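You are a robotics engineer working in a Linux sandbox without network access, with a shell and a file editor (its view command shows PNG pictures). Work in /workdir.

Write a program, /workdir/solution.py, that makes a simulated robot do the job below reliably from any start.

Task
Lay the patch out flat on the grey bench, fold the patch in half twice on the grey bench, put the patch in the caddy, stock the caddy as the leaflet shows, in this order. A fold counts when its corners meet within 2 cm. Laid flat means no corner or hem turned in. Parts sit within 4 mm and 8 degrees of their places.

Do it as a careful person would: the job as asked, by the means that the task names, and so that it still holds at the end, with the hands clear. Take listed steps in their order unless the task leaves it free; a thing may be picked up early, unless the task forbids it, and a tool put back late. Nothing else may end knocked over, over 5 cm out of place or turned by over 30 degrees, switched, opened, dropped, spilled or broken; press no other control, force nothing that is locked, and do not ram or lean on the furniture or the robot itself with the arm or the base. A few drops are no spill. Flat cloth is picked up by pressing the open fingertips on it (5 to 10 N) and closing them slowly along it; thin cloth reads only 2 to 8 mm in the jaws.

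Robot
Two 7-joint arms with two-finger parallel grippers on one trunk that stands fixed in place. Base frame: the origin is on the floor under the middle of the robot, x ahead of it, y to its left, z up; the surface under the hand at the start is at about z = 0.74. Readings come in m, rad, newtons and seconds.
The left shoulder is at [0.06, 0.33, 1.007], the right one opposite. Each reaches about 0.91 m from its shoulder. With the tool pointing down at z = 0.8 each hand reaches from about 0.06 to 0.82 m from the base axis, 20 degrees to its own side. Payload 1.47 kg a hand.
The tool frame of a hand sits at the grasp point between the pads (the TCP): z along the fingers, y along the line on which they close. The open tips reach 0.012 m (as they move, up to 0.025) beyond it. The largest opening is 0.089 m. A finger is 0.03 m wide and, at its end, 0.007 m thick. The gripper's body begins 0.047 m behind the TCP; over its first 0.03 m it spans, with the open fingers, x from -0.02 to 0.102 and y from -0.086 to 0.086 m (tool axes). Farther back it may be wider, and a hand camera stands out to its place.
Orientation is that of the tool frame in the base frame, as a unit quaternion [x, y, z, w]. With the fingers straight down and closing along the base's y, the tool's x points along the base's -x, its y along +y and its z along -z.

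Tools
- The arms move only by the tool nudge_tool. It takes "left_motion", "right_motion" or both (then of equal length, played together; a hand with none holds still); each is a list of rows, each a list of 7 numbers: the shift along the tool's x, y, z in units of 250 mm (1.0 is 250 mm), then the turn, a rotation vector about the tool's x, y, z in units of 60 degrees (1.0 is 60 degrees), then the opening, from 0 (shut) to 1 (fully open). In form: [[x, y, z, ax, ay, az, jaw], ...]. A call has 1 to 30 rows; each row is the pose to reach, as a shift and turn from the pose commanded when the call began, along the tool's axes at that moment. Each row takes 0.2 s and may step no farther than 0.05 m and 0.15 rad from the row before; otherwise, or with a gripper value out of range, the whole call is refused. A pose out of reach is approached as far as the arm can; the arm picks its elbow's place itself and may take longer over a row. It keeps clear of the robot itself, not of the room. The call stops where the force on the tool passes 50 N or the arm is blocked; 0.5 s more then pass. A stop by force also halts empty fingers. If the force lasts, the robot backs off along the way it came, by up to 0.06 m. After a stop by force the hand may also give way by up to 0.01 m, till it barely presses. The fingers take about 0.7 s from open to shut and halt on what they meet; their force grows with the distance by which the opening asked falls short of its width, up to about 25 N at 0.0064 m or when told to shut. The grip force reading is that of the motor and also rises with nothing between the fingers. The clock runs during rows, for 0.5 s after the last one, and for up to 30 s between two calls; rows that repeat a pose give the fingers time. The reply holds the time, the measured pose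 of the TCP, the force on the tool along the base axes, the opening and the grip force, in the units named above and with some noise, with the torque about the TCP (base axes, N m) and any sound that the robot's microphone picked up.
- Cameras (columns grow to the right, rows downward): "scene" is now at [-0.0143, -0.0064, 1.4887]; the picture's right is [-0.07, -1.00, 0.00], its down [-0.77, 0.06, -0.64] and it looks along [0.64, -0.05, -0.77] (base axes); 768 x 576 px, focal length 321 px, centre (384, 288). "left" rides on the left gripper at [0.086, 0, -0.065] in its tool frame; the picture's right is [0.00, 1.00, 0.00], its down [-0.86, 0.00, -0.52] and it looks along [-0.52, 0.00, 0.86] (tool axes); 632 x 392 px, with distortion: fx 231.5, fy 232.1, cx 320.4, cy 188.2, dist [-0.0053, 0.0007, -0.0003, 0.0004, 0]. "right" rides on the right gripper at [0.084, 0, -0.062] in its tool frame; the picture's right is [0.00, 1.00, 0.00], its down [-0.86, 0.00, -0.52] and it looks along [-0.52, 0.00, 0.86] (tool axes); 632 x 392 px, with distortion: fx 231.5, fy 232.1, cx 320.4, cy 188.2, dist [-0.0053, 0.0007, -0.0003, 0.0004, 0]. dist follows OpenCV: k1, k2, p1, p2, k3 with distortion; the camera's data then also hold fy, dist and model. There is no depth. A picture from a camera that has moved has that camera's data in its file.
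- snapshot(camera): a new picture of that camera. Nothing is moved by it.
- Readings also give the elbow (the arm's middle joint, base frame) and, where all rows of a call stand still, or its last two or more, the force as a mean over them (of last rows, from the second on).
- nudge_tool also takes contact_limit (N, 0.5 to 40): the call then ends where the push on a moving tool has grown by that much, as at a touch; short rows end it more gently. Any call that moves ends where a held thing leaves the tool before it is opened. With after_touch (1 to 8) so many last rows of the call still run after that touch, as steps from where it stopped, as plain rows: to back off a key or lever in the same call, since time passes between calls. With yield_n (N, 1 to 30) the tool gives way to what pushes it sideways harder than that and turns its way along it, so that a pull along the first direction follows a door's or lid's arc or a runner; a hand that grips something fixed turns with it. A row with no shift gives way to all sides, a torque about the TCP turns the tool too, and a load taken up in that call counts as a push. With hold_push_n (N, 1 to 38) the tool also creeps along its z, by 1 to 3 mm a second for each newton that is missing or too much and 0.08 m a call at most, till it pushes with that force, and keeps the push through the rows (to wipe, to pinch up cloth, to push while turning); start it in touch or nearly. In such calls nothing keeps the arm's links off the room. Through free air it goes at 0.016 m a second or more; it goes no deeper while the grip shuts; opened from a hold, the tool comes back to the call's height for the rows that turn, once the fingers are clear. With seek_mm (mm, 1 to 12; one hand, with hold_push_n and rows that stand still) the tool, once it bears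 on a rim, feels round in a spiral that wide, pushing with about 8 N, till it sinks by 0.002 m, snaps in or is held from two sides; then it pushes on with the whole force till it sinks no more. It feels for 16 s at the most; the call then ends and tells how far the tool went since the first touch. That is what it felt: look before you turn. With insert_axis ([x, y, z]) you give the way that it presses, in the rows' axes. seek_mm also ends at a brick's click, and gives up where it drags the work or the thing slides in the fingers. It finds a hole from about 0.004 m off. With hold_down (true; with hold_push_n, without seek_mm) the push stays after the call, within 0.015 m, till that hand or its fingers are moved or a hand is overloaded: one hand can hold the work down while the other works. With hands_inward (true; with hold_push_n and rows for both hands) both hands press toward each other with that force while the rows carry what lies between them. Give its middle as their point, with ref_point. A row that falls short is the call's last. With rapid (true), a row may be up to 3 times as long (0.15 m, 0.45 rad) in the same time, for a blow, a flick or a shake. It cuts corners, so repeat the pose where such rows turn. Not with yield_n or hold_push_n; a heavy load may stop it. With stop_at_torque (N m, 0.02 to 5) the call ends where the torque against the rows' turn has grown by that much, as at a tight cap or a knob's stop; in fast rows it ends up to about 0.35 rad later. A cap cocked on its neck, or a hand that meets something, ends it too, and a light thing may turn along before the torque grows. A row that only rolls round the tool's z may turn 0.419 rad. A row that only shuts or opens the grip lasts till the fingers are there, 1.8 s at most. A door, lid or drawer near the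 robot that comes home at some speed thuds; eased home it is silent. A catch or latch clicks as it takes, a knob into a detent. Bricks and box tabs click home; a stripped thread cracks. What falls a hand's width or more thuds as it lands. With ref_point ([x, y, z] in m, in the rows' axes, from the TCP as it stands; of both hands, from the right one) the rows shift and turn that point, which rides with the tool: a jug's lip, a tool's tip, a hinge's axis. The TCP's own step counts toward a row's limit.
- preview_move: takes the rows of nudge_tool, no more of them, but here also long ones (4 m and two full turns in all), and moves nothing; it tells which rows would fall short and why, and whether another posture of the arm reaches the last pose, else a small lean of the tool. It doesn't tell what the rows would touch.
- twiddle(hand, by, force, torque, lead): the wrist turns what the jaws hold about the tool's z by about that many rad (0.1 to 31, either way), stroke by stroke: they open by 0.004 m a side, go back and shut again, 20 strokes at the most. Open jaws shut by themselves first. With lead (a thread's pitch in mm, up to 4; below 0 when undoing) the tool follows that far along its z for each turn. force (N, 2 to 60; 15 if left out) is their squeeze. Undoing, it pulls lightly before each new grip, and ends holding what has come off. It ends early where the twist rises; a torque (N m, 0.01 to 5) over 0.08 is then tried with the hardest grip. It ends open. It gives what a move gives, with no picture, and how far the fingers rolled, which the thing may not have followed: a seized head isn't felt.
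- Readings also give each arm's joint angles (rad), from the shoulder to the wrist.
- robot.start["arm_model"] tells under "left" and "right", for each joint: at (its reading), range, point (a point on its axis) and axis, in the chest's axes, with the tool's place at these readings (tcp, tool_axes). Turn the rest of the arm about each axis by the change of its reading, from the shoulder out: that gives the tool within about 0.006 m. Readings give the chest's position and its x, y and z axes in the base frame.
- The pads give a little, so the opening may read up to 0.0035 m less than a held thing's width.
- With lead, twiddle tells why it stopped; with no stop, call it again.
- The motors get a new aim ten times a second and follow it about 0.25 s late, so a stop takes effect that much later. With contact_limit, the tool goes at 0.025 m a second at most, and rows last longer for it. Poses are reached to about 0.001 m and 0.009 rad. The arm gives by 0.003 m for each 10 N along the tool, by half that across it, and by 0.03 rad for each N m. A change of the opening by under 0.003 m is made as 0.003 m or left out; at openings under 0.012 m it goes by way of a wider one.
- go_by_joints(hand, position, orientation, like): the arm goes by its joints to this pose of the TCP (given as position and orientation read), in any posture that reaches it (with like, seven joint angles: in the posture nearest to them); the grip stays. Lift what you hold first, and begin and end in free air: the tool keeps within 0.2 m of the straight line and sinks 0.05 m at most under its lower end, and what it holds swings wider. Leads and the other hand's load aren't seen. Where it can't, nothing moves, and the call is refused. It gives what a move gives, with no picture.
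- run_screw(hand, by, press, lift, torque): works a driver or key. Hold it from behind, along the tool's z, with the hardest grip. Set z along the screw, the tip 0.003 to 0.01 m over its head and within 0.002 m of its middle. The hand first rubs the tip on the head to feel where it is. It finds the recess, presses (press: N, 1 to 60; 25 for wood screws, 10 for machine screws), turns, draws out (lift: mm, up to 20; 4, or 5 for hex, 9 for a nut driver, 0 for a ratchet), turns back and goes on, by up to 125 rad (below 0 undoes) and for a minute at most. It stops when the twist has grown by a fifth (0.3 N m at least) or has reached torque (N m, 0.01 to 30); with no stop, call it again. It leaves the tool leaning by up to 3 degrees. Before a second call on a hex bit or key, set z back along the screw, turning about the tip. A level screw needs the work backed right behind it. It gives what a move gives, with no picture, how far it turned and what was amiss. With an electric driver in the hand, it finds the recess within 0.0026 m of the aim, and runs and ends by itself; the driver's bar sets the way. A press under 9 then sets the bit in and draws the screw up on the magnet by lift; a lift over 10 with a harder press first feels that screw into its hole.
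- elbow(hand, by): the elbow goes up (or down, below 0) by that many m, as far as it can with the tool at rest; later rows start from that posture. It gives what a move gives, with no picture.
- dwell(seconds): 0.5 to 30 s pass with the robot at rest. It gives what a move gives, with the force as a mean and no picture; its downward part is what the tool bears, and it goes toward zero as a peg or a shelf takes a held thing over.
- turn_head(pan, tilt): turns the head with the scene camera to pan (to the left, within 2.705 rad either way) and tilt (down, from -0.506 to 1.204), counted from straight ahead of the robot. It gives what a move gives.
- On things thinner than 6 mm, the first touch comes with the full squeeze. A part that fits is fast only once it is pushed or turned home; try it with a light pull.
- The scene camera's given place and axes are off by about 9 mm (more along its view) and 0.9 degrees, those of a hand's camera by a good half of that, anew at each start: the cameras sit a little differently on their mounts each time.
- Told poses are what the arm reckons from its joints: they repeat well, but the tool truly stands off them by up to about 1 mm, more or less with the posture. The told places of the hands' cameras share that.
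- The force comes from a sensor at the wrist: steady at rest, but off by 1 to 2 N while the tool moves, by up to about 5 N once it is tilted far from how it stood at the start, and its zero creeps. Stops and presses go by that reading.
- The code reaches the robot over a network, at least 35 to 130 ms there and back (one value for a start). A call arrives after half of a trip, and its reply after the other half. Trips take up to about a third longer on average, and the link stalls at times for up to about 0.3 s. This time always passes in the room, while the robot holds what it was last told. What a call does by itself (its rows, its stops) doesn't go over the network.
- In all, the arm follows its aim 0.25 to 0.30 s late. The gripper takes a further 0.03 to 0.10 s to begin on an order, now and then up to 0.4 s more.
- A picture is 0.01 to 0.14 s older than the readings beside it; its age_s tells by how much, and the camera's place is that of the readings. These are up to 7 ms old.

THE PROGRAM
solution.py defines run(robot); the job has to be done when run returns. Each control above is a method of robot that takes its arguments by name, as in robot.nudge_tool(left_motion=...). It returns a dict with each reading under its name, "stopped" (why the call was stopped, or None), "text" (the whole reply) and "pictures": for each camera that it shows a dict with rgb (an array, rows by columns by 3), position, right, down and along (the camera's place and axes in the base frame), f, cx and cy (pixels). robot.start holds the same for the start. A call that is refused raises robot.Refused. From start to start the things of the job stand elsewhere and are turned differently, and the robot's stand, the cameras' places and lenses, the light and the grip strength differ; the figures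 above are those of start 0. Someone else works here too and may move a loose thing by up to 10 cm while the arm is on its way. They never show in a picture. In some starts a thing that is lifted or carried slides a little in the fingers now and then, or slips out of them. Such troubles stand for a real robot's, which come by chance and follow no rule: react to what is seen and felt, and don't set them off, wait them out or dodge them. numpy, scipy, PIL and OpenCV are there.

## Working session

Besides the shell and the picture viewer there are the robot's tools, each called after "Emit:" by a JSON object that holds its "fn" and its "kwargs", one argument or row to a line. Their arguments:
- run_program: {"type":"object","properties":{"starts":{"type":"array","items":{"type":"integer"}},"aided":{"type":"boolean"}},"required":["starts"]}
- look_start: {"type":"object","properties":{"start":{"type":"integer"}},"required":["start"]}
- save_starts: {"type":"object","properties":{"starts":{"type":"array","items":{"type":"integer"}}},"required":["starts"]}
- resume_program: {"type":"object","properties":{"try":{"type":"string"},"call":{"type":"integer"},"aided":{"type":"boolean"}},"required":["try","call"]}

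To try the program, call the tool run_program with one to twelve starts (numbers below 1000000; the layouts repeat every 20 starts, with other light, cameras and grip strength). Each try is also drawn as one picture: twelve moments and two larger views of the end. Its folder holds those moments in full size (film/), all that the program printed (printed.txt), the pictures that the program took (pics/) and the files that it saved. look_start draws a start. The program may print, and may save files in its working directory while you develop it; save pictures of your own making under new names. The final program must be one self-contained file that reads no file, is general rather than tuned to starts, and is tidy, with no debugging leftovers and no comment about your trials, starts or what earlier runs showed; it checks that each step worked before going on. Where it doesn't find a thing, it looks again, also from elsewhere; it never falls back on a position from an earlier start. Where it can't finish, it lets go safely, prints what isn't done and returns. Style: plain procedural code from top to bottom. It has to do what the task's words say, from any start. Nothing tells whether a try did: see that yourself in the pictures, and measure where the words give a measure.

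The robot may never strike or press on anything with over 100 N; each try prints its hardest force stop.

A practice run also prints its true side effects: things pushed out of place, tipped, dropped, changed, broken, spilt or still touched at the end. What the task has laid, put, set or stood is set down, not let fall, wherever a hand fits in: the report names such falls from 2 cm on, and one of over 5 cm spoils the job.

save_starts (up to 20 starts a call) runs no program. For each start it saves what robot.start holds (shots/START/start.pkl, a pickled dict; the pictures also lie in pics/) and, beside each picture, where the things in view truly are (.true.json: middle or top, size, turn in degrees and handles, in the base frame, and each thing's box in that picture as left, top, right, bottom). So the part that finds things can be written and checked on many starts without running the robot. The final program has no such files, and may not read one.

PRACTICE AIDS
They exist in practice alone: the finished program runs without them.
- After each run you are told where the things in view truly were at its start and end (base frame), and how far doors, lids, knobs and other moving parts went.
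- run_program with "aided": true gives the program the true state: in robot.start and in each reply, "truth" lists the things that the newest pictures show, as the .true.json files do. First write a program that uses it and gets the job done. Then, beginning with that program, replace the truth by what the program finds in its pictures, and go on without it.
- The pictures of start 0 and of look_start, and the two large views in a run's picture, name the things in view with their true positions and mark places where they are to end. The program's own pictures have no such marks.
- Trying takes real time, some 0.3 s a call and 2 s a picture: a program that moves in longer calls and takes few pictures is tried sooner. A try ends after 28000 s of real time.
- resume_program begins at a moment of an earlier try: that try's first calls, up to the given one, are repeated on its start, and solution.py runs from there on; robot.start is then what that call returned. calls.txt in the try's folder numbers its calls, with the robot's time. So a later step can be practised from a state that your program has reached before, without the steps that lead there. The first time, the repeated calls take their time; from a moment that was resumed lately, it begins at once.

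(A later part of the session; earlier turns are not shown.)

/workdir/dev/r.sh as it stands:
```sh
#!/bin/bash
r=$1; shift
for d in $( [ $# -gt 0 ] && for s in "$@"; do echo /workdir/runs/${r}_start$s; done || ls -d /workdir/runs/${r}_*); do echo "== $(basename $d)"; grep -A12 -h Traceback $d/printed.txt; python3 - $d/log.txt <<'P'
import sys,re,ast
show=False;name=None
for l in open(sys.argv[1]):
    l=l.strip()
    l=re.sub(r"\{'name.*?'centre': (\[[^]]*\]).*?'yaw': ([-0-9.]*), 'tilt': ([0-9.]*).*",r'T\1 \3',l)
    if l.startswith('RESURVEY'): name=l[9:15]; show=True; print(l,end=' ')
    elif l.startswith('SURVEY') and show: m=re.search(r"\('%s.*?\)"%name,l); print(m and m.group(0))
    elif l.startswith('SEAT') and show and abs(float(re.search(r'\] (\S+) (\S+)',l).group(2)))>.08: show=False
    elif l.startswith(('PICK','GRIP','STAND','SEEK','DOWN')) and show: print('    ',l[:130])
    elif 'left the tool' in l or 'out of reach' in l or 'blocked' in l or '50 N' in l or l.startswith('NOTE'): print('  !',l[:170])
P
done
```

```bash
cd /workdir/runs; ../dev/r.sh 051 142 149 151 157 158 | grep -v "PICK\|GRIP\|out of reach" | cut -c1-150 | sed 's/np.float64//; s/e-01//g'; cd ../dev; python3 km.py /tmp/m.png 8 0.9 crop=240,90,400,280 $(for d in ../runs/051_*; do ls $d/k*fallen.pkl | awk 'NR%2==0'; done)
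```

```text
== 051_start142
RESURVEY needle case 1 ('needle', [0.428, -0.457, 92.962], 0.006, True)
     STAND needle case None T[0.428, -0.242, 0.751] 89
RESURVEY needle case 2 ('needle', [0.428, -0.243, 209.662], 0, True)
     STAND needle case (array([3.86000000, 1.19498667, 1.78297500e+02]), 0.022, (0.46397145589192706)) T[0.389, 0.118
RESURVEY needle case 3 ('needle', [0.362, 0.106, 227.625], 0, True)
     STAND needle case None T[0.422, -0.112, 0.751] 89
RESURVEY needle case 4 ('needle', [0.423, -0.113, 22.061], 0, True)
     STAND needle case (array([3.85333333, 1.13872000, 1.78290000e+02]), 0.022, (0.49375173780653214)) T[0.389, 0.113
RESURVEY needle case 5 ('needle', [0.304, 0.116, 246.679], 0, True)
     STAND needle case None T[0.423, -0.102, 0.751] 89
     DOWN twine spool foot 0.0067 [-0.1, 0.1, 0.5] [-0.03, -0.05, 0.0]
RESURVEY pole splint 1 ('pole s', [0.59, -0.386, 88.838], 0.015, True)
RESURVEY pole splint 2 ('pole s', [0.59, -0.386, 87.139], 0.015, True)
RESURVEY pole splint 3 ('pole s', [0.59, -0.386, 87.375], 0.015, True)
RESURVEY pole splint 4 ('pole s', [0.59, -0.386, 89.078], 0.015, True)
RESURVEY pole splint 5 ('pole s', [0.59, -0.386, 87.375], 0.015, True)
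     STAND seam sealer bottle (array([3.90133333, 1.08714667, 1.80776250e+02]), 0.024, (0.6097963121202257)) T[0.391,
RESURVEY seam sealer bottle 1 ('seam s', [0.392, 0.117, 0.0], 0, False)
RESURVEY seam sealer bottle 2 ('seam s', [0.392, 0.117, 0.0], 0, False)
     DOWN seam sealer bottle foot 0.0064 [-0.4, -0.2, 0.3] [0.02, -0.02, 0.01]
  ! NOTE loose ['needle case', 'pole splint']
== 051_start149
RESURVEY eyelet tin 1 ('eyelet', [0.636, -0.043, 94.796], 0, True)
RESURVEY eyelet tin 2 ('eyelet', [0.636, -0.043, 112.838], 0, True)
RESURVEY eyelet tin 3 ('eyelet', [0.642, -0.042, 107.625], 0, True)
RESURVEY eyelet tin 4 ('eyelet', [0.646, -0.047, 75.675], 0, True)
RESURVEY eyelet tin 5 ('eyelet', [0.646, -0.046, 79.47], 0, True)
     DOWN needle case foot 0.0062 [0.7, 0.6, 0.7] [-0.09, 0.05, 0.0]
  ! 644.8 ( 1007) stopped in row 6 (right hand): the held thing left the tool; the commanded pose is now the measured one r [0.4298, -0.4774, 0.7947] 
RESURVEY twine spool 1 ('twine ', [0.43, -0.472, 220.061], 0.015, True)
RESURVEY twine spool 2 ('twine ', [0.431, -0.473, 221.591], 0.015, True)
  ! 826.3 ( 1286) stopped in row 6 (right hand): the held thing left the tool; the commanded pose is now the measured one r [0.4316, -0.477, 0.7945] [
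RESURVEY twine spool 3 ('twine ', [0.432, -0.473, 220.035], 0.015, True)
RESURVEY twine spool 4 ('twine ', [0.43, -0.472, 225.304], 0.015, True)
     STAND twine spool (array([3.82453333, 1.53253333, 1.80438750e+02]), 0.027, (0.6283242967393663)) T[0.388, 0.153,
RESURVEY twine spool 5 ('twine ', [0.39, 0.158, 0.0], 0, False)
     DOWN twine spool foot 0.0060 [0.4, 1.3, 0.6] [-0.18, 0.03, 0.0]
RESURVEY beeswax block 1 ('beeswa', [0.391, 0.154, 0.0], 0, False)
     DOWN beeswax block foot 0.0064 [0.4, 0.9, 0.9] [-0.14, 0.03, 0.0]
  ! 1397.4 ( 2153) stopped in row 4 (right hand): the held thing left the tool; the commanded pose is now the measured one r [0.5161, -0.2014, 0.8666]
RESURVEY patch tape roll 1 ('patch ', [0.516, -0.204, 0.0], 0, False)
     DOWN patch tape roll foot 0.0240 [0.7, 0.9, 1.3] [-0.13, 0.15, -0.01]
  ! NOTE loose ['eyelet tin']
== 051_start151
RESURVEY eyelet tin 1 ('eyelet', [0.381, -0.452, 261.96], 0.015, True)
RESURVEY eyelet tin 2 ('eyelet', [0.381, -0.456, 262.399], 0.015, True)
RESURVEY eyelet tin 3 ('eyelet', [0.381, -0.455, 262.129], 0.015, True)
RESURVEY eyelet tin 4 ('eyelet', [0.381, -0.455, 262.162], 0.015, True)
RESURVEY eyelet tin 5 ('eyelet', [0.381, -0.455, 262.061], 0.015, True)
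     STAND needle case (array([3.90213333, 1.14261333, 1.84335000e+02]), 0.022, (0.5268992847866483)) T[0.391, 0.113,
RESURVEY needle case 1 ('needle', [0.392, 0.117, 0.0], 0, False)
RESURVEY needle case 2 ('needle', [0.392, 0.117, 0.0], 0, False)
RESURVEY needle case 3 ('needle', [0.392, 0.117, 0.0], 0, False)
RESURVEY needle case 4 ('needle', [0.392, 0.117, 0.0], 0, False)
RESURVEY needle case 5 ('needle', [0.393, 0.117, 0.0], 0, False)
     DOWN twine spool foot 0.0220 [0.3, -0.1, -0.1] [-0.03, 0.08, -0.02]
     SEEK twine spool foot 0.0061 [-0.0001 -0.0009]
  ! 1172.3 ( 1851) stopped in row 22 (left hand): the force on the tool passed its limit at 50 N (the readings are from after the stop); the commanded
  ! 1173.3 ( 1854) stopped in row 1 (left hand): the force on the tool changed by as much as was asked; the commanded pose now lies on the row's line,
  ! 1175.7 ( 1858)  l [0.3903, 0.1106, 0.8658] [-90.0, 0.0, -0.0] F[1.3, -0.5, 0.2] w0.0317 g0.0 q[1.3, -0.1, -0.7, 2.5, -0.1, 0.8, -0.9] stops so far
  ! 1178.7 ( 1861)  l [0.321, 0.5699, 1.0609] [0.0, -0.0, -0.0] F[1.4, -0.4, 0.3] w0.06 g0.0 q[0.4, -0.7, -0.8, 2.1, -0.5, 1.5, -0.2] stops so far: 1,
  ! 1180.7 ( 1864)  l [0.3214, 0.5698, 1.06] [-0.0, 0.0, 0.0] F[1.3, -0.5, 0.3] w0.06 g0.1 q[-0.7, -0.4, -0.0, 2.2, -0.0, 1.4, -0.7] stops so far: 1, 
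  ! 1185.3 ( 1869)  r [0.5409, -0.4756, 0.8845] [-90.0, 0.0, 0.0] F[0.0, -0.2, 0.0] w0.0883 g0.1 q[0.3, 0.3, -0.7, 2.0, 0.2, 0.9, 1.1] stops so far: 1
RESURVEY beeswax block 1   ! 1188.3 ( 1873)  r [0.3303, -0.42, 1.0489] [20.0, -0.0, 0.0] F[0.6, -0.3, 0.0] w0.0883 g0.0 q[-0.3, -0.7, -0.0, 2.4, -0.0,
  ! 1190.2 ( 1875)  l [0.3493, 0.2499, 1.0795] [-0.0, 0.0, 0.0] F[1.2, -0.7, 0.7] w0.06 g0.0 q[0.3, -0.6, 0.0, 2.3, 0.0, 1.5, 0.3] stops so far: 1, th
  ! 1192.6 ( 1878)  l [0.3206, 0.28, 1.1006] [-20.0, 28.0, -10.0] F[1.1, -0.5, -0.1] w0.0883 g0.1 q[0.3, -1.2, -0.1, 2.7, -0.1, 1.2, -0.1] stops so fa
  ! 1196.1 ( 1883)  l [0.4999, 0.2997, 1.0395] [-80.0, 5.0, -29.0] F[1.2, -0.7, -0.4] w0.0883 g0.1 q[1.1, -0.5, -1.1, 2.1, 0.1, 1.1, -1.4] stops so fa
  ! 1199.8 ( 1887)  l [0.4498, 0.0997, 1.05] [-150.0, -13.0, -8.0] F[1.4, -1.1, 0.2] w0.0883 g0.1 q[1.7, 0.1, -1.3, 1.8, 0.3, 1.5, -2.3] stops so far:
  ! 1205.2 ( 1893)  l [0.32, -0.0497, 0.9995] [-30.0, 30.0, -17.0] F[1.1, -1.0, -0.4] w0.0883 g0.0 q[1.1, -0.4, -0.0, 2.5, -0.6, 0.5, 1.0] stops so fa
  ! 1209.7 ( 1898)  l [0.3997, -0.0003, 1.0706] [60.0, 5.0, 9.0] F[0.8, -0.6, 0.5] w0.0883 g0.1 q[0.9, 0.0, -0.1, 1.7, -0.2, 1.5, 1.9] stops so far: 1
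  ! 1213.4 ( 1902)  l [0.4502, 0.1202, 0.9799] [0.0, 40.0, -0.0] F[0.8, -0.5, -0.4] w0.0883 g0.0 q[0.8, -0.4, -0.2, 2.6, -1.0, 0.5, 1.4] stops so far:
  ! 1216.9 ( 1907)  l [0.3525, 0.5497, 1.06] [0.0, 0.0, 0.0] F[1.4, -0.7, 0.1] w0.0605 g0.0 q[0.7, -0.9, -0.9, 2.1, -0.7, 1.6, -0.0] stops so far: 1, 
  ! 1219.1 ( 1910)  r [0.3011, -0.4254, 1.0796] [0.0, 25.0, -0.0] F[-0.6, 0.2, 0.4] w0.0883 g0.1 q[-0.4, -1.1, -0.1, 2.6, 0.1, 1.2, -0.5] stops so far
  ! 1223.2 ( 1914)  r [0.3812, -0.3968, 1.0206] [80.0, 5.0, 25.0] F[0.6, 0.2, -0.3] w0.0883 g0.1 q[0.2, -0.6, -0.6, 2.4, 0.1, 1.3, -1.7] stops so far:
  ! 1226.9 ( 1918)  r [0.4212, -0.3451, 1.0407] [150.0, -13.0, 8.0] F[1.0, -0.7, -0.2] w0.0883 g0.0 q[0.6, -0.2, -0.6, 2.0, -0.0, 1.6, -2.6] stops so 
  ! 1232.2 ( 1923)  r [0.3409, -0.2068, 0.9998] [20.0, 14.0, 5.0] F[-0.1, 0.3, 0.5] w0.0883 g0.1 q[0.2, -0.8, 0.2, 2.7, 0.2, 1.0, -0.1] stops so far: 
  ! 1236.2 ( 1929)  r [0.3608, -0.1959, 1.0394] [-70.0, 7.0, -19.0] F[-0.3, -0.6, 0.6] w0.0883 g0.1 q[-0.4, -0.8, 0.8, 2.3, 0.2, 1.4, 1.4] stops so fa
  ! 1240.9 ( 1934)  r [0.2812, -0.2458, 0.9597] [0.0, 40.0, 0.0] F[-1.7, 0.9, 0.7] w0.0883 g0.0 q[1.3, -1.8, -0.3, 3.2, -1.0, 1.6, 1.2] stops so far: 
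('beeswa', [0.402, 0.109, 50.34], 0, False)
  ! 1251.8 ( 1950)  r [0.54, -0.4762, 0.8866] [-91.0, 0.0, -0.0] F[0.0, 0.0, 0.1] w0.0883 g0.0 q[1.6, -1.2, -1.5, 1.9, -1.2, 1.5, 2.0] stops so far: 1
  ! 1255.7 ( 1955)  r [0.402, 0.1096, 0.9407] [-40.0, -0.0, 0.0] F[0.1, -0.2, 0.0] w0.0883 g0.1 q[3.0, -1.0, -1.6, 1.6, -1.0, 1.5, 2.2] stops so far: 
  ! 1257.2 ( 1957)  r [0.4014, 0.1088, 0.8654] [-40.0, 0.0, -0.0] F[0.2, 0.0, 0.2] w0.0883 g0.1 q[3.0, -1.1, -1.7, 1.7, -1.1, 1.4, 2.3] stops so far: 
  ! 1258.9 ( 1961)  r [0.4012, 0.1094, 0.8446] [-39.0, -0.0, -0.0] F[0.1, -0.2, 0.1] w0.0403 g0.1 q[3.0, -1.1, -1.7, 1.8, -1.2, 1.4, 2.3] stops so far
  ! 1261.7 ( 1964)  r [0.4017, 0.1096, 0.7904] [-39.0, -0.0, 0.0] F[0.4, 0.0, 0.1] w0.0403 g0.1 q[3.0, -1.2, -1.8, 1.8, -1.2, 1.3, 2.3] stops so far: 
  ! 1262.5 ( 1965)  r [0.4016, 0.1095, 0.7904] [-39.0, -0.0, 0.0] F[0.0, 0.1, 0.2] w0.0403 g0.1 q[3.0, -1.2, -1.8, 1.8, -1.2, 1.3, 2.3] stops so far: 
  ! 1264.5 ( 1969)  r [0.4017, 0.1095, 0.7904] [-39.0, -0.0, 0.0] F[0.2, 0.3, 0.2] w0.0288 g26.2 q[3.0, -1.2, -1.8, 1.8, -1.2, 1.3, 2.3] stops so far:
  ! 1265.9 ( 1973)  r [0.4016, 0.1096, 0.8847] [-39.0, -0.0, 0.0] F[0.2, -0.1, -0.6] w0.0288 g25.3 q[3.0, -1.1, -1.6, 1.7, -1.1, 1.4, 2.2] stops so fa
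  ! 1272.7 ( 1985)  r [0.5366, -0.457, 0.8862] [-89.0, 0.0, 0.0] F[0.0, 0.0, -0.1] w0.0285 g25.4 q[1.6, -1.2, -1.5, 2.0, -1.2, 1.5, 2.1] stops so far:
  ! 1273.5 ( 1986)  r [0.5406, -0.4754, 0.8846] [-90.0, 0.0, -0.0] F[0.3, 0.3, -0.2] w0.0285 g25.6 q[1.6, -1.2, -1.5, 1.9, -1.2, 1.5, 2.0] stops so fa
  ! 1275.4 ( 1990)  r [0.5404, -0.476, 0.8304] [-91.0, -0.0, -0.0] F[0.1, 0.2, 0.1] w0.0285 g25.5 q[1.7, -1.2, -1.6, 2.0, -1.3, 1.4, 2.1] stops so far
  ! 1277.2 ( 1993) stopped in row 6 (right hand): the force on the tool changed by as much as was asked; the commanded pose now lies on the row's line
     DOWN beeswax block foot 0.0276 [0.5, -0.2, 0.8] [0.01, 0.07, -0.04]
  ! 1294.5 ( 2030)  r [0.5383, -0.4777, 0.8167] [-90.0, 0.0, 0.0] F[1.3, -0.9, 8.5] w0.0285 g25.4 q[1.6, -1.2, -1.6, 2.0, -1.3, 1.4, 2.0] the right to
     SEEK beeswax block foot 0.0268 [-0.0022 -0.0019]
  ! 1295.3 ( 2032)  r [0.5385, -0.4756, 0.8245] [-90.0, -0.0, -0.0] F[0.3, -0.4, -0.5] w0.0285 g25.6 q[1.7, -1.2, -1.6, 2.0, -1.2, 1.4, 2.1] stops so 
  ! 1297.8 ( 2036) stopped in row 9 (right hand): the force on the tool changed by as much as was asked; the commanded pose now lies on the row's line
     DOWN beeswax block foot 0.0060 [0.3, 0.3, -0.1] [-0.05, 0.06, -0.04]
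  ! 1298.8 ( 2038)  r [0.5409, -0.4756, 0.7959] [-90.0, 0.0, -0.0] F[0.1, -0.1, 0.1] w0.04 g0.0 q[1.7, -1.2, -1.7, 2.0, -1.3, 1.3, 2.1] stops so far: 
  ! 1300.8 ( 2040)  r [0.5412, -0.4754, 0.8851] [-90.0, -0.0, 0.0] F[0.3, -0.2, 0.0] w0.0888 g0.1 q[1.6, -1.1, -1.5, 1.9, -1.1, 1.5, 2.0] stops so far
  ! 1303.5 ( 2043)  r [0.5409, -0.4758, 0.8853] [-90.0, -0.0, -0.0] F[0.0, 0.0, 0.1] w0.0888 g0.0 q[0.1, 0.2, -0.4, 2.0, 0.1, 0.9, 1.2] stops so far: 
  ! 1304.7 ( 2044)  r [0.541, -0.4759, 0.8855] [-90.0, 0.0, 0.0] F[0.2, 0.0, 0.0] w0.0888 g0.0 q[0.1, 0.2, -0.4, 2.0, 0.1, 0.9, 1.2] stops so far: 1, 
  ! 1306.0 ( 2047)  r [0.5418, -0.5051, 0.8842] [-90.0, 0.0, 0.0] F[0.2, 0.0, 0.1] w0.0888 g0.1 q[0.0, 0.3, -0.4, 2.0, 0.1, 0.9, 1.1] stops so far: 1,
  ! 1308.8 ( 2051)  r [0.3568, -0.3003, 0.9403] [-54.0, -0.0, -0.0] F[0.6, -0.2, -0.2] w0.0888 g0.2 q[0.3, -0.6, -0.1, 2.6, -0.1, 1.1, 1.1] stops so f
  ! 1310.3 ( 2054)  r [0.3568, -0.2996, 0.8652] [-54.0, -0.0, 0.0] F[0.0, 0.2, 0.0] w0.0888 g0.1 q[0.3, -0.4, -0.2, 2.8, -0.1, 0.8, 1.1] stops so far:
  ! 1311.8 ( 2056)  r [0.3571, -0.3004, 0.845] [-54.0, 0.0, -0.0] F[0.1, -0.3, 0.1] w0.0275 g0.0 q[0.2, -0.4, -0.2, 2.8, -0.1, 0.7, 1.1] stops so far:
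  ! 1314.6 ( 2059)  r [0.3569, -0.301, 0.791] [-54.0, 0.0, 0.0] F[0.3, 0.1, 0.1] w0.0275 g0.1 q[0.3, -0.2, -0.2, 2.9, -0.1, 0.5, 1.1] stops so far: 1,
  ! 1315.4 ( 2060)  r [0.3566, -0.301, 0.7907] [-54.0, 0.0, 0.0] F[0.2, 0.1, 0.2] w0.0275 g0.0 q[0.3, -0.2, -0.2, 2.9, -0.1, 0.5, 1.1] stops so far: 1
  ! 1317.8 ( 2063)  r [0.3566, -0.3009, 0.7908] [-54.0, 0.0, -0.0] F[0.2, -0.1, 0.1] w0.016 g27.0 q[0.2, -0.2, -0.2, 2.9, -0.1, 0.5, 1.1] stops so far
  ! 1319.2 ( 2066)  r [0.3571, -0.3009, 0.8849] [-54.0, -0.0, -0.0] F[0.2, -0.2, -0.4] w0.016 g27.2 q[0.3, -0.5, -0.2, 2.7, -0.1, 0.9, 1.1] stops so f
  ! 1323.3 ( 2072)  r [0.5416, -0.5039, 0.885] [-90.0, -0.0, 0.0] F[0.1, -0.2, -0.3] w0.016 g26.8 q[0.0, 0.3, -0.4, 2.0, 0.1, 0.9, 1.1] stops so far: 
  ! 1324.5 ( 2074)  r [0.5431, -0.5048, 0.8342] [-91.0, 0.0, -0.0] F[-0.4, 0.8, 6.7] w0.016 g27.2 q[0.0, 0.3, -0.4, 2.0, 0.2, 0.8, 1.1] stops so far: 
  ! 1325.6 ( 2076) stopped in row 3 (right hand): the force on the tool changed by as much as was asked; the commanded pose now lies on the row's line
  ! 1342.8 ( 2112)  r [0.5437, -0.5043, 0.8342] [-91.0, 1.0, -0.0] F[0.4, -0.8, 7.4] w0.016 g26.9 q[0.0, 0.3, -0.4, 2.0, 0.2, 0.8, 1.1] the right tool
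  ! 1343.6 ( 2114)  r [0.5438, -0.5046, 0.8341] [-91.0, 0.0, 0.0] F[0.9, -0.7, 13.1] w0.016 g26.3 q[0.0, 0.3, -0.4, 2.0, 0.2, 0.8, 1.1] stops so far: 
  ! 1344.7 ( 2115) stopped in row 3 (right hand): the force on the tool changed by as much as was asked; the commanded pose now lies on the row's line
  ! 1361.9 ( 2149)  r [0.5472, -0.4983, 0.8343] [-91.0, 1.0, -0.0] F[0.7, -2.6, 7.1] w0.016 g26.7 q[0.0, 0.3, -0.4, 2.1, 0.2, 0.8, 1.1] the right tool
  ! 1363.1 ( 2151)  r [0.5463, -0.4957, 0.8796] [-91.0, 0.0, -0.0] F[-0.2, -0.1, -0.3] w0.016 g26.5 q[0.0, 0.3, -0.4, 2.0, 0.1, 0.9, 1.2] stops so far
  ! 1366.6 ( 2155)  r [0.3566, -0.3014, 0.8207] [-54.0, 0.0, 0.0] F[0.3, -0.2, -0.2] w0.016 g26.3 q[0.2, -0.3, -0.2, 2.8, -0.1, 0.6, 1.1] stops so far
  ! 1368.9 ( 2158) stopped in row 8 (right hand): the force on the tool changed by as much as was asked; the commanded pose now lies on the row's line
  ! 1369.9 ( 2159)  r [0.3572, -0.3014, 0.7904] [-54.0, 0.0, -0.0] F[0.1, -0.1, -0.1] w0.0275 g0.0 q[0.2, -0.2, -0.2, 2.9, -0.1, 0.5, 1.1] stops so fa
  ! 1371.7 ( 2160)  r [0.3565, -0.3013, 0.8851] [-54.0, 1.0, -0.0] F[0.0, -0.1, 0.2] w0.0888 g0.0 q[0.2, -0.5, -0.1, 2.8, -0.1, 0.9, 1.1] stops so far
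  ! 1374.0 ( 2162)  r [0.5414, -0.5048, 0.8858] [-91.0, -0.0, -0.0] F[0.2, -0.1, 0.0] w0.0888 g0.0 q[-0.0, 0.2, -0.3, 2.0, 0.1, 0.9, 1.2] stops so far
RESURVEY pole splint 1   ! 1377.0 ( 2165)  r [0.3297, -0.4197, 1.0505] [20.0, 0.0, -0.0] F[0.1, -0.1, -0.2] w0.0888 g0.0 q[-0.3, -0.7, -0.0, 2.4, -0.0
  ! 1379.6 ( 2167)  l [0.3504, 0.2505, 1.0807] [-0.0, 0.0, 0.0] F[1.1, -0.5, 0.5] w0.0605 g0.0 q[0.3, -0.6, 0.0, 2.3, 0.0, 1.5, 0.3] stops so far: 1, 
  ! 1382.0 ( 2169)  l [0.3196, 0.28, 1.0996] [-20.0, 28.0, -10.0] F[1.2, -0.7, 0.4] w0.0888 g0.2 q[0.3, -1.2, -0.1, 2.7, -0.1, 1.2, -0.1] stops so far
  ! 1386.3 ( 2173)  l [0.4996, 0.2989, 1.0389] [-80.0, 5.0, -30.0] F[0.9, -0.7, -0.1] w0.0888 g0.0 q[1.1, -0.5, -1.1, 2.1, 0.1, 1.1, -1.4] stops so fa
  ! 1390.0 ( 2176)  l [0.4501, 0.1002, 1.0505] [-150.0, -13.0, -7.0] F[1.3, -0.4, 0.2] w0.0888 g0.1 q[1.7, 0.1, -1.3, 1.7, 0.3, 1.6, -2.3] stops so fa
  ! 1395.5 ( 2181)  l [0.3195, -0.0497, 1.0] [-30.0, 30.0, -18.0] F[0.7, -0.2, -0.3] w0.0888 g0.0 q[1.1, -0.4, -0.1, 2.5, -0.6, 0.5, 1.0] stops so far
  ! 1399.9 ( 2185)  l [0.4005, 0.0, 1.0699] [60.0, 5.0, 9.0] F[1.2, -0.5, 0.6] w0.0888 g0.2 q[0.9, 0.0, -0.1, 1.7, -0.2, 1.5, 1.9] stops so far: 1, th
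  ! 1403.6 ( 2189)  l [0.449, 0.1197, 0.9805] [0.0, 40.0, -0.0] F[0.8, -0.4, 0.0] w0.0888 g0.1 q[0.8, -0.4, -0.2, 2.6, -1.0, 0.5, 1.4] stops so far: 1
  ! 1406.5 ( 2192)  l [0.3497, 0.5494, 1.0611] [0.0, -0.0, -0.0] F[1.3, -0.5, 0.6] w0.06 g0.1 q[0.8, -0.9, -0.9, 2.1, -0.7, 1.7, -0.0] stops so far: 1
< truncated lines 133-496 >
...0.0888 g0.1 q[0.2, -0.5, -0.6, 2.4, 0.2, 1.3, -1.7] stops so far
  ! 2589.2 ( 4195)  r [0.4213, -0.3458, 1.0406] [150.0, -13.0, 8.0] F[0.4, -1.0, -0.7] w0.0888 g0.0 q[0.6, -0.2, -0.6, 2.0, -0.0, 1.6, -2.6] stops so 
  ! 2594.4 ( 4201)  r [0.3407, -0.2055, 0.9998] [20.0, 14.0, 5.0] F[-0.3, -0.2, -0.2] w0.0888 g0.1 q[0.2, -0.8, 0.2, 2.7, 0.2, 1.0, -0.1] stops so far
  ! 2598.5 ( 4206)  r [0.361, -0.1961, 1.0401] [-70.0, 7.0, -19.0] F[-0.6, -0.5, 0.2] w0.0888 g0.1 q[-0.4, -0.8, 0.8, 2.3, 0.2, 1.4, 1.4] stops so far
  ! 2603.0 ( 4211)  r [0.2807, -0.2454, 0.9603] [0.0, 40.0, 0.0] F[-1.4, 0.5, 0.4] w0.0888 g0.1 q[1.3, -1.8, -0.3, 3.2, -1.0, 1.6, 1.2] stops so far: 
('seam s', [0.548, -0.208, 0.0], 0, False)
  ! 2614.7 ( 4229)  r [0.5557, -0.5062, 0.8845] [-89.0, -0.0, -0.0] F[0.2, -0.4, -0.4] w0.0888 g0.1 q[1.7, -1.3, -1.5, 1.8, -1.2, 1.6, 2.0] stops so f
  ! 2617.5 ( 4234)  r [0.5469, -0.2082, 0.9406] [-86.0, 0.0, 0.0] F[0.3, -0.5, -0.2] w0.0888 g0.1 q[2.2, -1.1, -1.4, 1.9, -1.1, 1.6, 2.5] stops so far
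  ! 2619.0 ( 4236)  r [0.5486, -0.2106, 0.8648] [-86.0, 0.0, 0.0] F[0.0, -0.1, -0.4] w0.0888 g0.1 q[2.2, -1.2, -1.5, 2.0, -1.2, 1.5, 2.5] stops so far
  ! 2620.5 ( 4238)  r [0.5488, -0.2102, 0.8454] [-86.0, 0.0, 0.0] F[0.2, -0.2, -0.2] w0.0355 g0.1 q[2.2, -1.2, -1.6, 2.0, -1.2, 1.4, 2.5] stops so far
  ! 2623.3 ( 4241)  r [0.5488, -0.21, 0.7897] [-86.0, 0.0, 0.0] F[-0.1, -0.3, -0.2] w0.0355 g0.0 q[2.2, -1.2, -1.7, 2.0, -1.3, 1.3, 2.5] stops so far:
  ! 2624.1 ( 4242)  r [0.5487, -0.2101, 0.7898] [-86.0, 0.0, 0.0] F[0.1, -0.5, -0.3] w0.0355 g0.0 q[2.2, -1.2, -1.7, 2.0, -1.3, 1.3, 2.5] stops so far
  ! 2626.3 ( 4247)  r [0.5487, -0.2103, 0.79] [-86.0, 0.0, 0.0] F[-0.2, -0.2, -0.3] w0.024 g25.5 q[2.2, -1.2, -1.7, 2.0, -1.3, 1.3, 2.5] stops so far:
  ! 2627.7 ( 4250)  r [0.5492, -0.2112, 0.8843] [-86.0, 0.0, 0.0] F[0.5, -0.5, -0.3] w0.024 g25.7 q[2.2, -1.2, -1.5, 1.9, -1.2, 1.5, 2.5] stops so far
  ! 2631.5 ( 4256)  r [0.5574, -0.5211, 0.886] [-89.0, -0.0, -0.0] F[0.0, -0.3, -0.6] w0.024 g26.2 q[1.7, -1.2, -1.5, 1.8, -1.2, 1.6, 1.9] stops so fa
  ! 2632.7 ( 4260)  r [0.5598, -0.5207, 0.848] [-89.0, 1.0, -0.0] F[-1.6, 0.1, 27.6] w0.0237 g26.4 q[1.7, -1.3, -1.6, 1.9, -1.3, 1.5, 1.9] stops so fa
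  ! 2633.8 ( 4262) stopped in row 2 (right hand): the force on the tool changed by as much as was asked; the commanded pose now lies on the row's line
     DOWN seam sealer bottle foot 0.0573 [-0.3, 0.1, 1.1] [0.02, 0.0, 0.01]
  ! 2651.0 ( 4306)  r [0.5617, -0.52, 0.8471] [-88.0, 1.0, -0.0] F[-0.8, -0.7, 8.8] w0.0237 g25.6 q[1.7, -1.2, -1.6, 1.8, -1.3, 1.5, 1.9] the right to
     SEEK seam sealer bottle foot 0.0570 [0.0058 0.002 ]
  ! 2651.8 ( 4308)  r [0.5604, -0.5209, 0.8462] [-91.0, 1.0, -0.0] F[0.8, 0.2, 30.5] w0.0237 g25.9 q[1.7, -1.2, -1.6, 1.9, -1.3, 1.5, 2.0] stops so fa
  ! 2653.0 ( 4311) stopped in row 3 (right hand): the force on the tool changed by as much as was asked; the commanded pose now lies on the row's line
     DOWN seam sealer bottle foot 0.0511 [-0.3, -0.1, -0.2] [-0.03, -0.03, 0.01]
  ! 2670.2 ( 4349)  r [0.5578, -0.5166, 0.8413] [-91.0, 2.0, -1.0] F[0.8, -0.9, 6.8] w0.0237 g25.7 q[1.7, -1.2, -1.6, 1.9, -1.3, 1.4, 2.0] the right t
     SEEK seam sealer bottle foot 0.0512 [0.0019 0.0054]
  ! 2671.4 ( 4352)  r [0.5566, -0.516, 0.8794] [-91.0, 1.0, -0.0] F[0.0, -0.3, -0.6] w0.0237 g25.5 q[1.7, -1.2, -1.6, 1.9, -1.2, 1.5, 1.9] stops so fa
  ! 2675.2 ( 4359)  r [0.5491, -0.2106, 0.8194] [-86.0, 1.0, -0.0] F[-0.2, -0.3, -0.3] w0.0237 g25.5 q[2.2, -1.1, -1.7, 2.0, -1.2, 1.3, 2.5] stops so 
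  ! 2677.3 ( 4363)  r [0.5492, -0.2114, 0.7821] [-86.0, 1.0, -1.0] F[-0.4, -0.3, -0.1] w0.0237 g26.0 q[2.2, -1.2, -1.7, 2.0, -1.3, 1.2, 2.5] stops so 
  ! 2678.3 ( 4364)  r [0.5493, -0.2115, 0.783] [-86.0, 1.0, -1.0] F[0.0, -0.3, -0.1] w0.0365 g0.0 q[2.2, -1.2, -1.7, 2.0, -1.3, 1.2, 2.5] stops so far
  ! 2679.8 ( 4366)  r [0.5492, -0.2124, 0.8848] [-86.0, 1.0, -0.0] F[-0.4, -0.4, 0.0] w0.0888 g0.1 q[2.2, -1.1, -1.5, 2.0, -1.1, 1.4, 2.5] stops so fa
  ! 2682.8 ( 4370)  r [0.5493, -0.2112, 0.8843] [-86.0, 1.0, -1.0] F[0.0, -0.2, -0.2] w0.0888 g0.1 q[0.3, 0.2, -0.0, 2.1, -0.0, 0.9, 1.8] stops so far
  ! 2685.2 ( 4373)  r [0.5551, -0.5061, 0.8862] [-89.0, -0.0, -0.0] F[-0.3, -0.4, 0.0] w0.0888 g0.0 q[-0.1, 0.3, -0.2, 1.9, 0.1, 0.9, 1.2] stops so fa
RESURVEY seam sealer bottle 5   ! 2688.2 ( 4378)  r [0.3296, -0.4201, 1.0501] [20.0, -0.0, 0.0] F[0.0, -0.1, -0.1] w0.0888 g0.2 q[-0.3, -0.7, -0.0, 2.
  ! 2690.0 ( 4381)  l [0.3492, 0.2497, 1.0795] [0.0, -0.0, 0.0] F[1.7, -0.9, -0.2] w0.0595 g0.1 q[0.3, -0.6, 0.0, 2.3, 0.0, 1.5, 0.3] stops so far: 1,
  ! 2692.4 ( 4384)  l [0.3209, 0.2806, 1.1006] [-20.0, 28.0, -10.0] F[1.8, -1.2, -0.4] w0.0888 g0.0 q[0.3, -1.2, -0.1, 2.7, -0.1, 1.2, -0.1] stops so 
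  ! 2695.9 ( 4390)  l [0.5002, 0.2994, 1.0409] [-80.0, 6.0, -29.0] F[1.3, -1.1, -0.4] w0.0888 g0.0 q[1.1, -0.5, -1.1, 2.1, 0.1, 1.1, -1.4] stops so fa
  ! 2699.6 ( 4397)  l [0.4496, 0.1006, 1.0506] [-150.0, -13.0, -8.0] F[1.5, -0.8, 0.0] w0.0888 g0.0 q[1.7, 0.1, -1.4, 1.8, 0.3, 1.5, -2.3] stops so fa
  ! 2705.1 ( 4408)  l [0.3193, -0.0504, 0.9997] [-30.0, 30.0, -17.0] F[1.3, -1.0, -0.4] w0.0888 g0.0 q[1.1, -0.4, -0.0, 2.5, -0.6, 0.5, 1.0] stops so 
  ! 2709.6 ( 4415)  l [0.3994, 0.0008, 1.0705] [60.0, 5.0, 8.0] F[1.6, -0.9, 0.6] w0.0888 g0.0 q[0.9, 0.0, -0.1, 1.7, -0.2, 1.4, 1.9] stops so far: 1,
  ! 2713.3 ( 4420)  l [0.4504, 0.12, 0.9797] [-0.0, 40.0, -0.0] F[1.0, -1.0, 0.0] w0.0888 g0.0 q[0.8, -0.4, -0.2, 2.6, -1.0, 0.5, 1.3] stops so far: 1
  ! 2716.7 ( 4428)  l [0.3509, 0.5495, 1.0604] [-0.0, 0.0, -0.0] F[1.5, -1.2, 0.3] w0.06 g0.0 q[0.7, -0.9, -0.9, 2.1, -0.7, 1.6, -0.0] stops so far: 1
  ! 2718.9 ( 4431)  r [0.301, -0.4255, 1.0796] [0.0, 25.0, -0.0] F[-0.8, 0.4, 0.2] w0.0888 g0.1 q[-0.4, -1.1, -0.1, 2.6, 0.1, 1.2, -0.5] stops so far:
  ! 2723.0 ( 4437)  r [0.382, -0.3969, 1.0202] [80.0, 5.0, 25.0] F[0.4, -0.1, -0.2] w0.0888 g0.0 q[0.2, -0.5, -0.6, 2.4, 0.2, 1.3, -1.7] stops so far:
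  ! 2726.7 ( 4443)  r [0.421, -0.3458, 1.0397] [150.0, -13.0, 7.0] F[0.5, -0.6, -0.2] w0.0888 g0.0 q[0.6, -0.2, -0.6, 2.0, -0.0, 1.6, -2.6] stops so f
  ! 2731.9 ( 4451)  r [0.3406, -0.2062, 1.001] [20.0, 14.0, 5.0] F[-0.3, 0.3, 0.1] w0.0888 g0.1 q[0.2, -0.8, 0.2, 2.7, 0.2, 1.0, -0.1] stops so far: 1
  ! 2736.0 ( 4457)  r [0.3608, -0.1953, 1.0395] [-70.0, 7.0, -19.0] F[-0.8, -0.4, 0.4] w0.0888 g0.0 q[-0.4, -0.8, 0.8, 2.3, 0.2, 1.4, 1.4] stops so fa
  ! 2740.7 ( 4465)  r [0.2813, -0.2463, 0.9605] [0.0, 40.0, 0.0] F[-1.4, 0.4, 0.8] w0.0888 g0.0 q[1.3, -1.8, -0.3, 3.2, -1.0, 1.5, 1.2] stops so far: 
('seam s', [0.55, -0.21, 0.0], 0, False)
  ! 2752.5 ( 4487)  r [0.5551, -0.5076, 0.8871] [-89.0, 0.0, -0.0] F[0.0, -0.6, -0.3] w0.0888 g0.0 q[1.7, -1.2, -1.5, 1.8, -1.2, 1.5, 1.9] stops so fa
  ! 2755.3 ( 4493)  r [0.5495, -0.2096, 0.9405] [-86.0, -0.0, 0.0] F[0.0, -0.1, -0.3] w0.0888 g0.1 q[2.2, -1.1, -1.4, 1.9, -1.0, 1.5, 2.4] stops so fa
  ! 2756.8 ( 4496)  r [0.5505, -0.2124, 0.8652] [-86.0, -0.0, -0.0] F[0.0, -0.3, -0.1] w0.0888 g0.1 q[2.2, -1.1, -1.6, 2.0, -1.2, 1.4, 2.5] stops so f
  ! 2758.3 ( 4499)  r [0.5505, -0.2119, 0.8445] [-86.0, 0.0, -0.0] F[-0.2, -0.3, -0.2] w0.036 g0.0 q[2.2, -1.1, -1.6, 2.0, -1.2, 1.4, 2.5] stops so fa
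  ! 2761.0 ( 4503)  r [0.5501, -0.2119, 0.7903] [-86.0, 0.0, -0.0] F[-0.3, -0.3, -0.1] w0.036 g0.0 q[2.2, -1.2, -1.7, 2.0, -1.3, 1.3, 2.5] stops so fa
  ! 2761.8 ( 4504)  r [0.55, -0.2119, 0.7904] [-86.0, 0.0, -0.0] F[0.0, -0.3, -0.1] w0.036 g0.0 q[2.2, -1.2, -1.7, 2.0, -1.3, 1.3, 2.5] stops so far: 
  ! 2764.0 ( 4508)  r [0.5501, -0.212, 0.7905] [-86.0, 0.0, -0.0] F[-0.2, -0.5, 0.0] w0.0237 g27.0 q[2.2, -1.2, -1.7, 2.0, -1.3, 1.3, 2.5] stops so fa
  ! 2765.4 ( 4511)  r [0.5505, -0.2117, 0.8854] [-86.0, 0.0, -0.0] F[-0.5, -0.6, -0.5] w0.0237 g26.7 q[2.2, -1.1, -1.5, 1.9, -1.1, 1.4, 2.5] stops so 
  ! 2769.2 ( 4519)  r [0.5555, -0.5221, 0.8847] [-90.0, -0.0, 0.0] F[0.0, -0.4, -0.5] w0.0237 g26.7 q[1.7, -1.2, -1.5, 1.8, -1.2, 1.5, 1.9] stops so f
  ! 2770.4 ( 4522)  r [0.5609, -0.5205, 0.8523] [-89.0, 1.0, -0.0] F[-3.1, -0.4, 33.9] w0.0237 g27.3 q[1.7, -1.2, -1.6, 1.8, -1.3, 1.5, 1.9] stops so 
  ! 2771.5 ( 4524) stopped in row 3 (right hand): the force on the tool changed by as much as was asked; the commanded pose now lies on the row's line
     DOWN seam sealer bottle foot 0.0584 [0.0, -0.1, 0.2] [0.0, 0.02, 0.02]
  ! 2788.9 ( 4566)  r [0.5613, -0.5207, 0.8463] [-90.0, 1.0, -0.0] F[-0.2, -2.1, 6.8] w0.0237 g27.1 q[1.7, -1.2, -1.6, 1.9, -1.2, 1.4, 1.9] the right 
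     SEEK seam sealer bottle foot 0.0562 [0.0056 0.0013]
  ! 2789.8 ( 4568)  r [0.5609, -0.5208, 0.8456] [-89.0, 1.0, -0.0] F[1.1, -1.8, 29.5] w0.0237 g26.5 q[1.7, -1.2, -1.6, 1.9, -1.2, 1.4, 1.9] stops so f
  ! 2790.9 ( 4571) stopped in row 2 (right hand): the force on the tool changed by as much as was asked; the commanded pose now lies on the row's line
     DOWN seam sealer bottle foot 0.0555 [-0.5, -0.6, 2.0] [0.09, 0.04, 0.02]
  ! 2808.1 ( 4612)  r [0.5627, -0.5148, 0.846] [-89.0, 1.0, -1.0] F[-0.7, -1.8, 7.4] w0.0237 g26.8 q[1.7, -1.2, -1.6, 1.9, -1.2, 1.4, 1.9] the right t
     SEEK seam sealer bottle foot 0.0559 [0.007  0.0072]
  ! 2809.1 ( 4614)  r [0.5622, -0.5141, 0.8813] [-88.0, 1.0, -0.0] F[-0.2, -0.4, -0.4] w0.0237 g26.7 q[1.7, -1.1, -1.6, 1.8, -1.1, 1.4, 1.9] stops so 
  ! 2812.9 ( 4623)  r [0.5506, -0.2124, 0.82] [-86.0, 1.0, -0.0] F[-0.2, -0.6, 0.1] w0.0237 g26.5 q[2.2, -1.1, -1.7, 2.0, -1.2, 1.3, 2.5] stops so far
  ! 2815.1 ( 4628)  r [0.5506, -0.2112, 0.7821] [-86.0, 1.0, -0.0] F[-0.3, -0.6, -0.2] w0.0237 g26.8 q[2.2, -1.1, -1.8, 2.0, -1.2, 1.2, 2.5] stops so 
  ! 2816.1 ( 4630)  r [0.5505, -0.2115, 0.7822] [-86.0, 1.0, -0.0] F[-0.2, -0.7, -0.2] w0.0365 g0.1 q[2.2, -1.1, -1.8, 2.0, -1.2, 1.2, 2.5] stops so f
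  ! 2817.5 ( 4632)  r [0.5508, -0.2119, 0.8855] [-86.0, 1.0, -0.0] F[-0.6, -0.6, 0.1] w0.0888 g0.1 q[2.2, -1.0, -1.6, 2.0, -1.1, 1.4, 2.4] stops so fa
  ! 2820.8 ( 4637)  r [0.5511, -0.2109, 0.8855] [-86.0, 1.0, -0.0] F[-0.2, -0.5, 0.0] w0.0888 g0.1 q[0.6, 0.2, -0.4, 2.0, 0.1, 0.9, 1.7] stops so far:
  ! 2823.2 ( 4640)  r [0.5538, -0.5056, 0.8856] [-89.0, 0.0, 0.0] F[-0.1, -0.8, 0.0] w0.0888 g0.0 q[0.2, 0.3, -0.6, 1.9, 0.2, 0.9, 1.1] stops so far: 
  ! 2824.5 ( 4642)  r [0.5556, -0.5064, 0.8847] [-89.0, 0.0, 0.0] F[-0.1, -0.7, 0.0] w0.0888 g0.0 q[0.2, 0.3, -0.6, 1.9, 0.2, 0.9, 1.1] stops so far: 
  ! 2827.0 ( 4647)  r [0.4388, -0.2932, 0.9395] [-95.0, -0.0, -0.0] F[-0.2, -0.7, 0.1] w0.0888 g0.1 q[0.4, -0.3, -0.3, 2.4, -0.1, 1.0, 1.8] stops so f
  ! 2828.5 ( 4650)  r [0.4365, -0.2953, 0.8657] [-95.0, 0.0, -0.0] F[-0.2, -0.7, -0.1] w0.0888 g0.0 q[0.4, -0.2, -0.3, 2.5, -0.1, 0.8, 1.8] stops so f
  ! 2830.0 ( 4653)  r [0.4377, -0.2944, 0.8259] [-94.0, -0.0, 0.0] F[0.1, -0.5, 0.0] w0.056 g0.1 q[0.4, -0.1, -0.3, 2.6, -0.0, 0.6, 1.8] stops so far:
  ! 2832.8 ( 4656)  r [0.4371, -0.2953, 0.772] [-95.0, -0.0, 0.0] F[-0.3, -0.6, 0.1] w0.056 g0.1 q[0.4, 0.1, -0.3, 2.6, 0.1, 0.5, 1.7] stops so far: 1
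  ! 2833.6 ( 4657)  r [0.4371, -0.2954, 0.7722] [-95.0, -0.0, 0.0] F[-0.1, -0.7, 0.2] w0.056 g0.1 q[0.4, 0.1, -0.3, 2.6, 0.1, 0.5, 1.7] stops so far: 
  ! 2835.9 ( 4660)  r [0.437, -0.2952, 0.7712] [-95.0, 0.0, 0.0] F[-0.3, -0.7, 0.2] w0.0435 g27.1 q[0.4, 0.1, -0.3, 2.6, 0.1, 0.5, 1.7] stops so far: 
  ! 2837.3 ( 4663)  r [0.4373, -0.2953, 0.8672] [-95.0, -0.0, 0.0] F[0.0, -0.7, -0.6] w0.0435 g27.1 q[0.5, -0.2, -0.4, 2.5, -0.1, 0.8, 1.8] stops so f
  ! 2840.9 ( 4670)  r [0.5568, -0.5678, 0.8667] [-89.0, 0.0, -0.0] F[-0.5, -0.5, -0.4] w0.0435 g27.3 q[0.1, 0.4, -0.6, 1.8, 0.3, 0.9, 0.9] stops so fa
  ! 2841.9 ( 4672)  r [0.5554, -0.5684, 0.83] [-89.0, 0.0, -0.0] F[-0.2, -0.6, -0.2] w0.0435 g27.2 q[0.0, 0.5, -0.5, 1.9, 0.3, 0.9, 0.9] stops so far:
  ! 2844.9 ( 4678) stopped in row 11 (right hand): the force on the tool changed by as much as was asked; the commanded pose now lies on the row's lin
     DOWN patch tape roll foot 0.0237 [-0.2, -0.9, 0.6] [0.09, 0.01, 0.03]
  ! 2845.9 ( 4679)  r [0.5559, -0.5676, 0.7952] [-89.0, -0.0, -0.0] F[-0.2, -0.6, 0.1] w0.0563 g0.1 q[0.0, 0.6, -0.5, 1.9, 0.4, 0.8, 0.9] stops so far
  ! 2847.8 ( 4681)  r [0.5566, -0.5683, 0.8848] [-89.0, -0.0, 0.0] F[0.2, -0.9, 0.1] w0.0888 g0.0 q[0.1, 0.4, -0.6, 1.8, 0.3, 1.0, 0.9] stops so far: 
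  ! 2849.2 ( 4683)  r [0.5545, -0.5056, 0.8854] [-89.0, -0.0, -0.0] F[-0.1, -0.7, 0.2] w0.0888 g0.0 q[0.2, 0.3, -0.6, 1.9, 0.2, 0.9, 1.1] stops so far
  ! NOTE loose ['eyelet tin', 'needle case', 'pole splint', 'seam sealer bottle']
  ! 2854.0 ( 4689)  r [0.322, -0.1992, 1.0602] [45.0, -0.0, 0.0] F[0.0, -0.6, 0.0] w0.0589 g0.0 q[0.8, -0.7, -0.2, 2.3, -0.1, 1.5, -0.2] stops so far:
== 051_start157
  ! 128.6 (  207) stopped in row 4 (right hand): the held thing left the tool; the commanded pose is now the measured one r [0.4057, -0.2576, 0.8841] 
RESURVEY eyelet tin 1 ('eyelet', [0.386, -0.268, 0.0], 0, False)
     DOWN eyelet tin foot 0.0073 [-0.2, 0.1, 0.0] [0.0, -0.01, 0.01]
RESURVEY beeswax block 1 ('beeswa', [0.391, 0.125, -1.8], 0, False)
     DOWN beeswax block foot 0.0222 [-0.9, 0.3, -0.3] [-0.04, -0.04, 0.01]
     SEEK beeswax block foot 0.0097 [-0.004   0.0023]
RESURVEY pole splint 1 ('pole s', [0.39, -0.502, 100.912], 0.006, True)
     STAND pole splint (array([0.38778133, 0.10546133, 1.365     ]), 0.016, (0.5507158703274198)) T[0.391, 0.105, 0.754] 92
RESURVEY pole splint 2 ('pole s', [0.645, -0.264, 87.952], 0, True)
RESURVEY pole splint 3 ('pole s', [0.543, -0.391, 84.724], 0.015, True)
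RESURVEY pole splint 4 ('pole s', [0.545, -0.392, 91.912], 0.015, True)
RESURVEY pole splint 5 ('pole s', [0.543, -0.391, 85.264], 0.015, True)
     DOWN seam sealer bottle foot 0.0061 [-0.3, -1.0, -0.3] [0.1, -0.02, 0.02]
  ! NOTE loose ['pole splint']
== 051_start158
RESURVEY eyelet tin 1 ('eyelet', [0.527, -0.018, 0.0], 0, False)
     DOWN eyelet tin foot 0.0065 [0.4, -0.1, 0.4] [0.05, -0.02, 0.02]
RESURVEY seam sealer bottle 1 ('seam s', [0.388, 0.158, 184.192], 0, True)
     STAND seam sealer bottle (array([3.9667200, 1.5568000, 1.8672375e+02]), 0.024, (0.5620239575703939)) T[0.398, 0.
RESURVEY seam sealer bottle 2 ('seam s', [0.396, 0.154, 186.375], 0, True)
     STAND seam sealer bottle (array([3.90618667, 1.53632000, 1.90158750e+02]), 0.024, (0.5258617401123047)) T[0.392,
RESURVEY seam sealer bottle 3 ('seam s', [0.391, 0.154, 198.851], 0, True)
     STAND seam sealer bottle (array([3.92885333, 1.59594667, 1.89165000e+02]), 0.024, (0.5111049016316732)) T[0.394,
RESURVEY seam sealer bottle 4 ('seam s', [0.393, 0.161, 196.496], 0, True)
     STAND seam sealer bottle (array([3.96928000, 1.64106667, 1.82175000e+02]), 0.024, (0.5401456091139052)) T[0.398,
RESURVEY seam sealer bottle 5 ('seam s', [0.397, 0.165, 192.712], 0, True)
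     STAND seam sealer bottle (array([3.86000000, 1.66213333, 1.85936250e+02]), 0.024, (0.523716926574707)) T[0.387, 
     DOWN patch tape roll foot 0.0238 [0.4, -0.6, 0.4] [0.05, 0.06, 0.01]
  ! NOTE loose ['seam sealer bottle']
```

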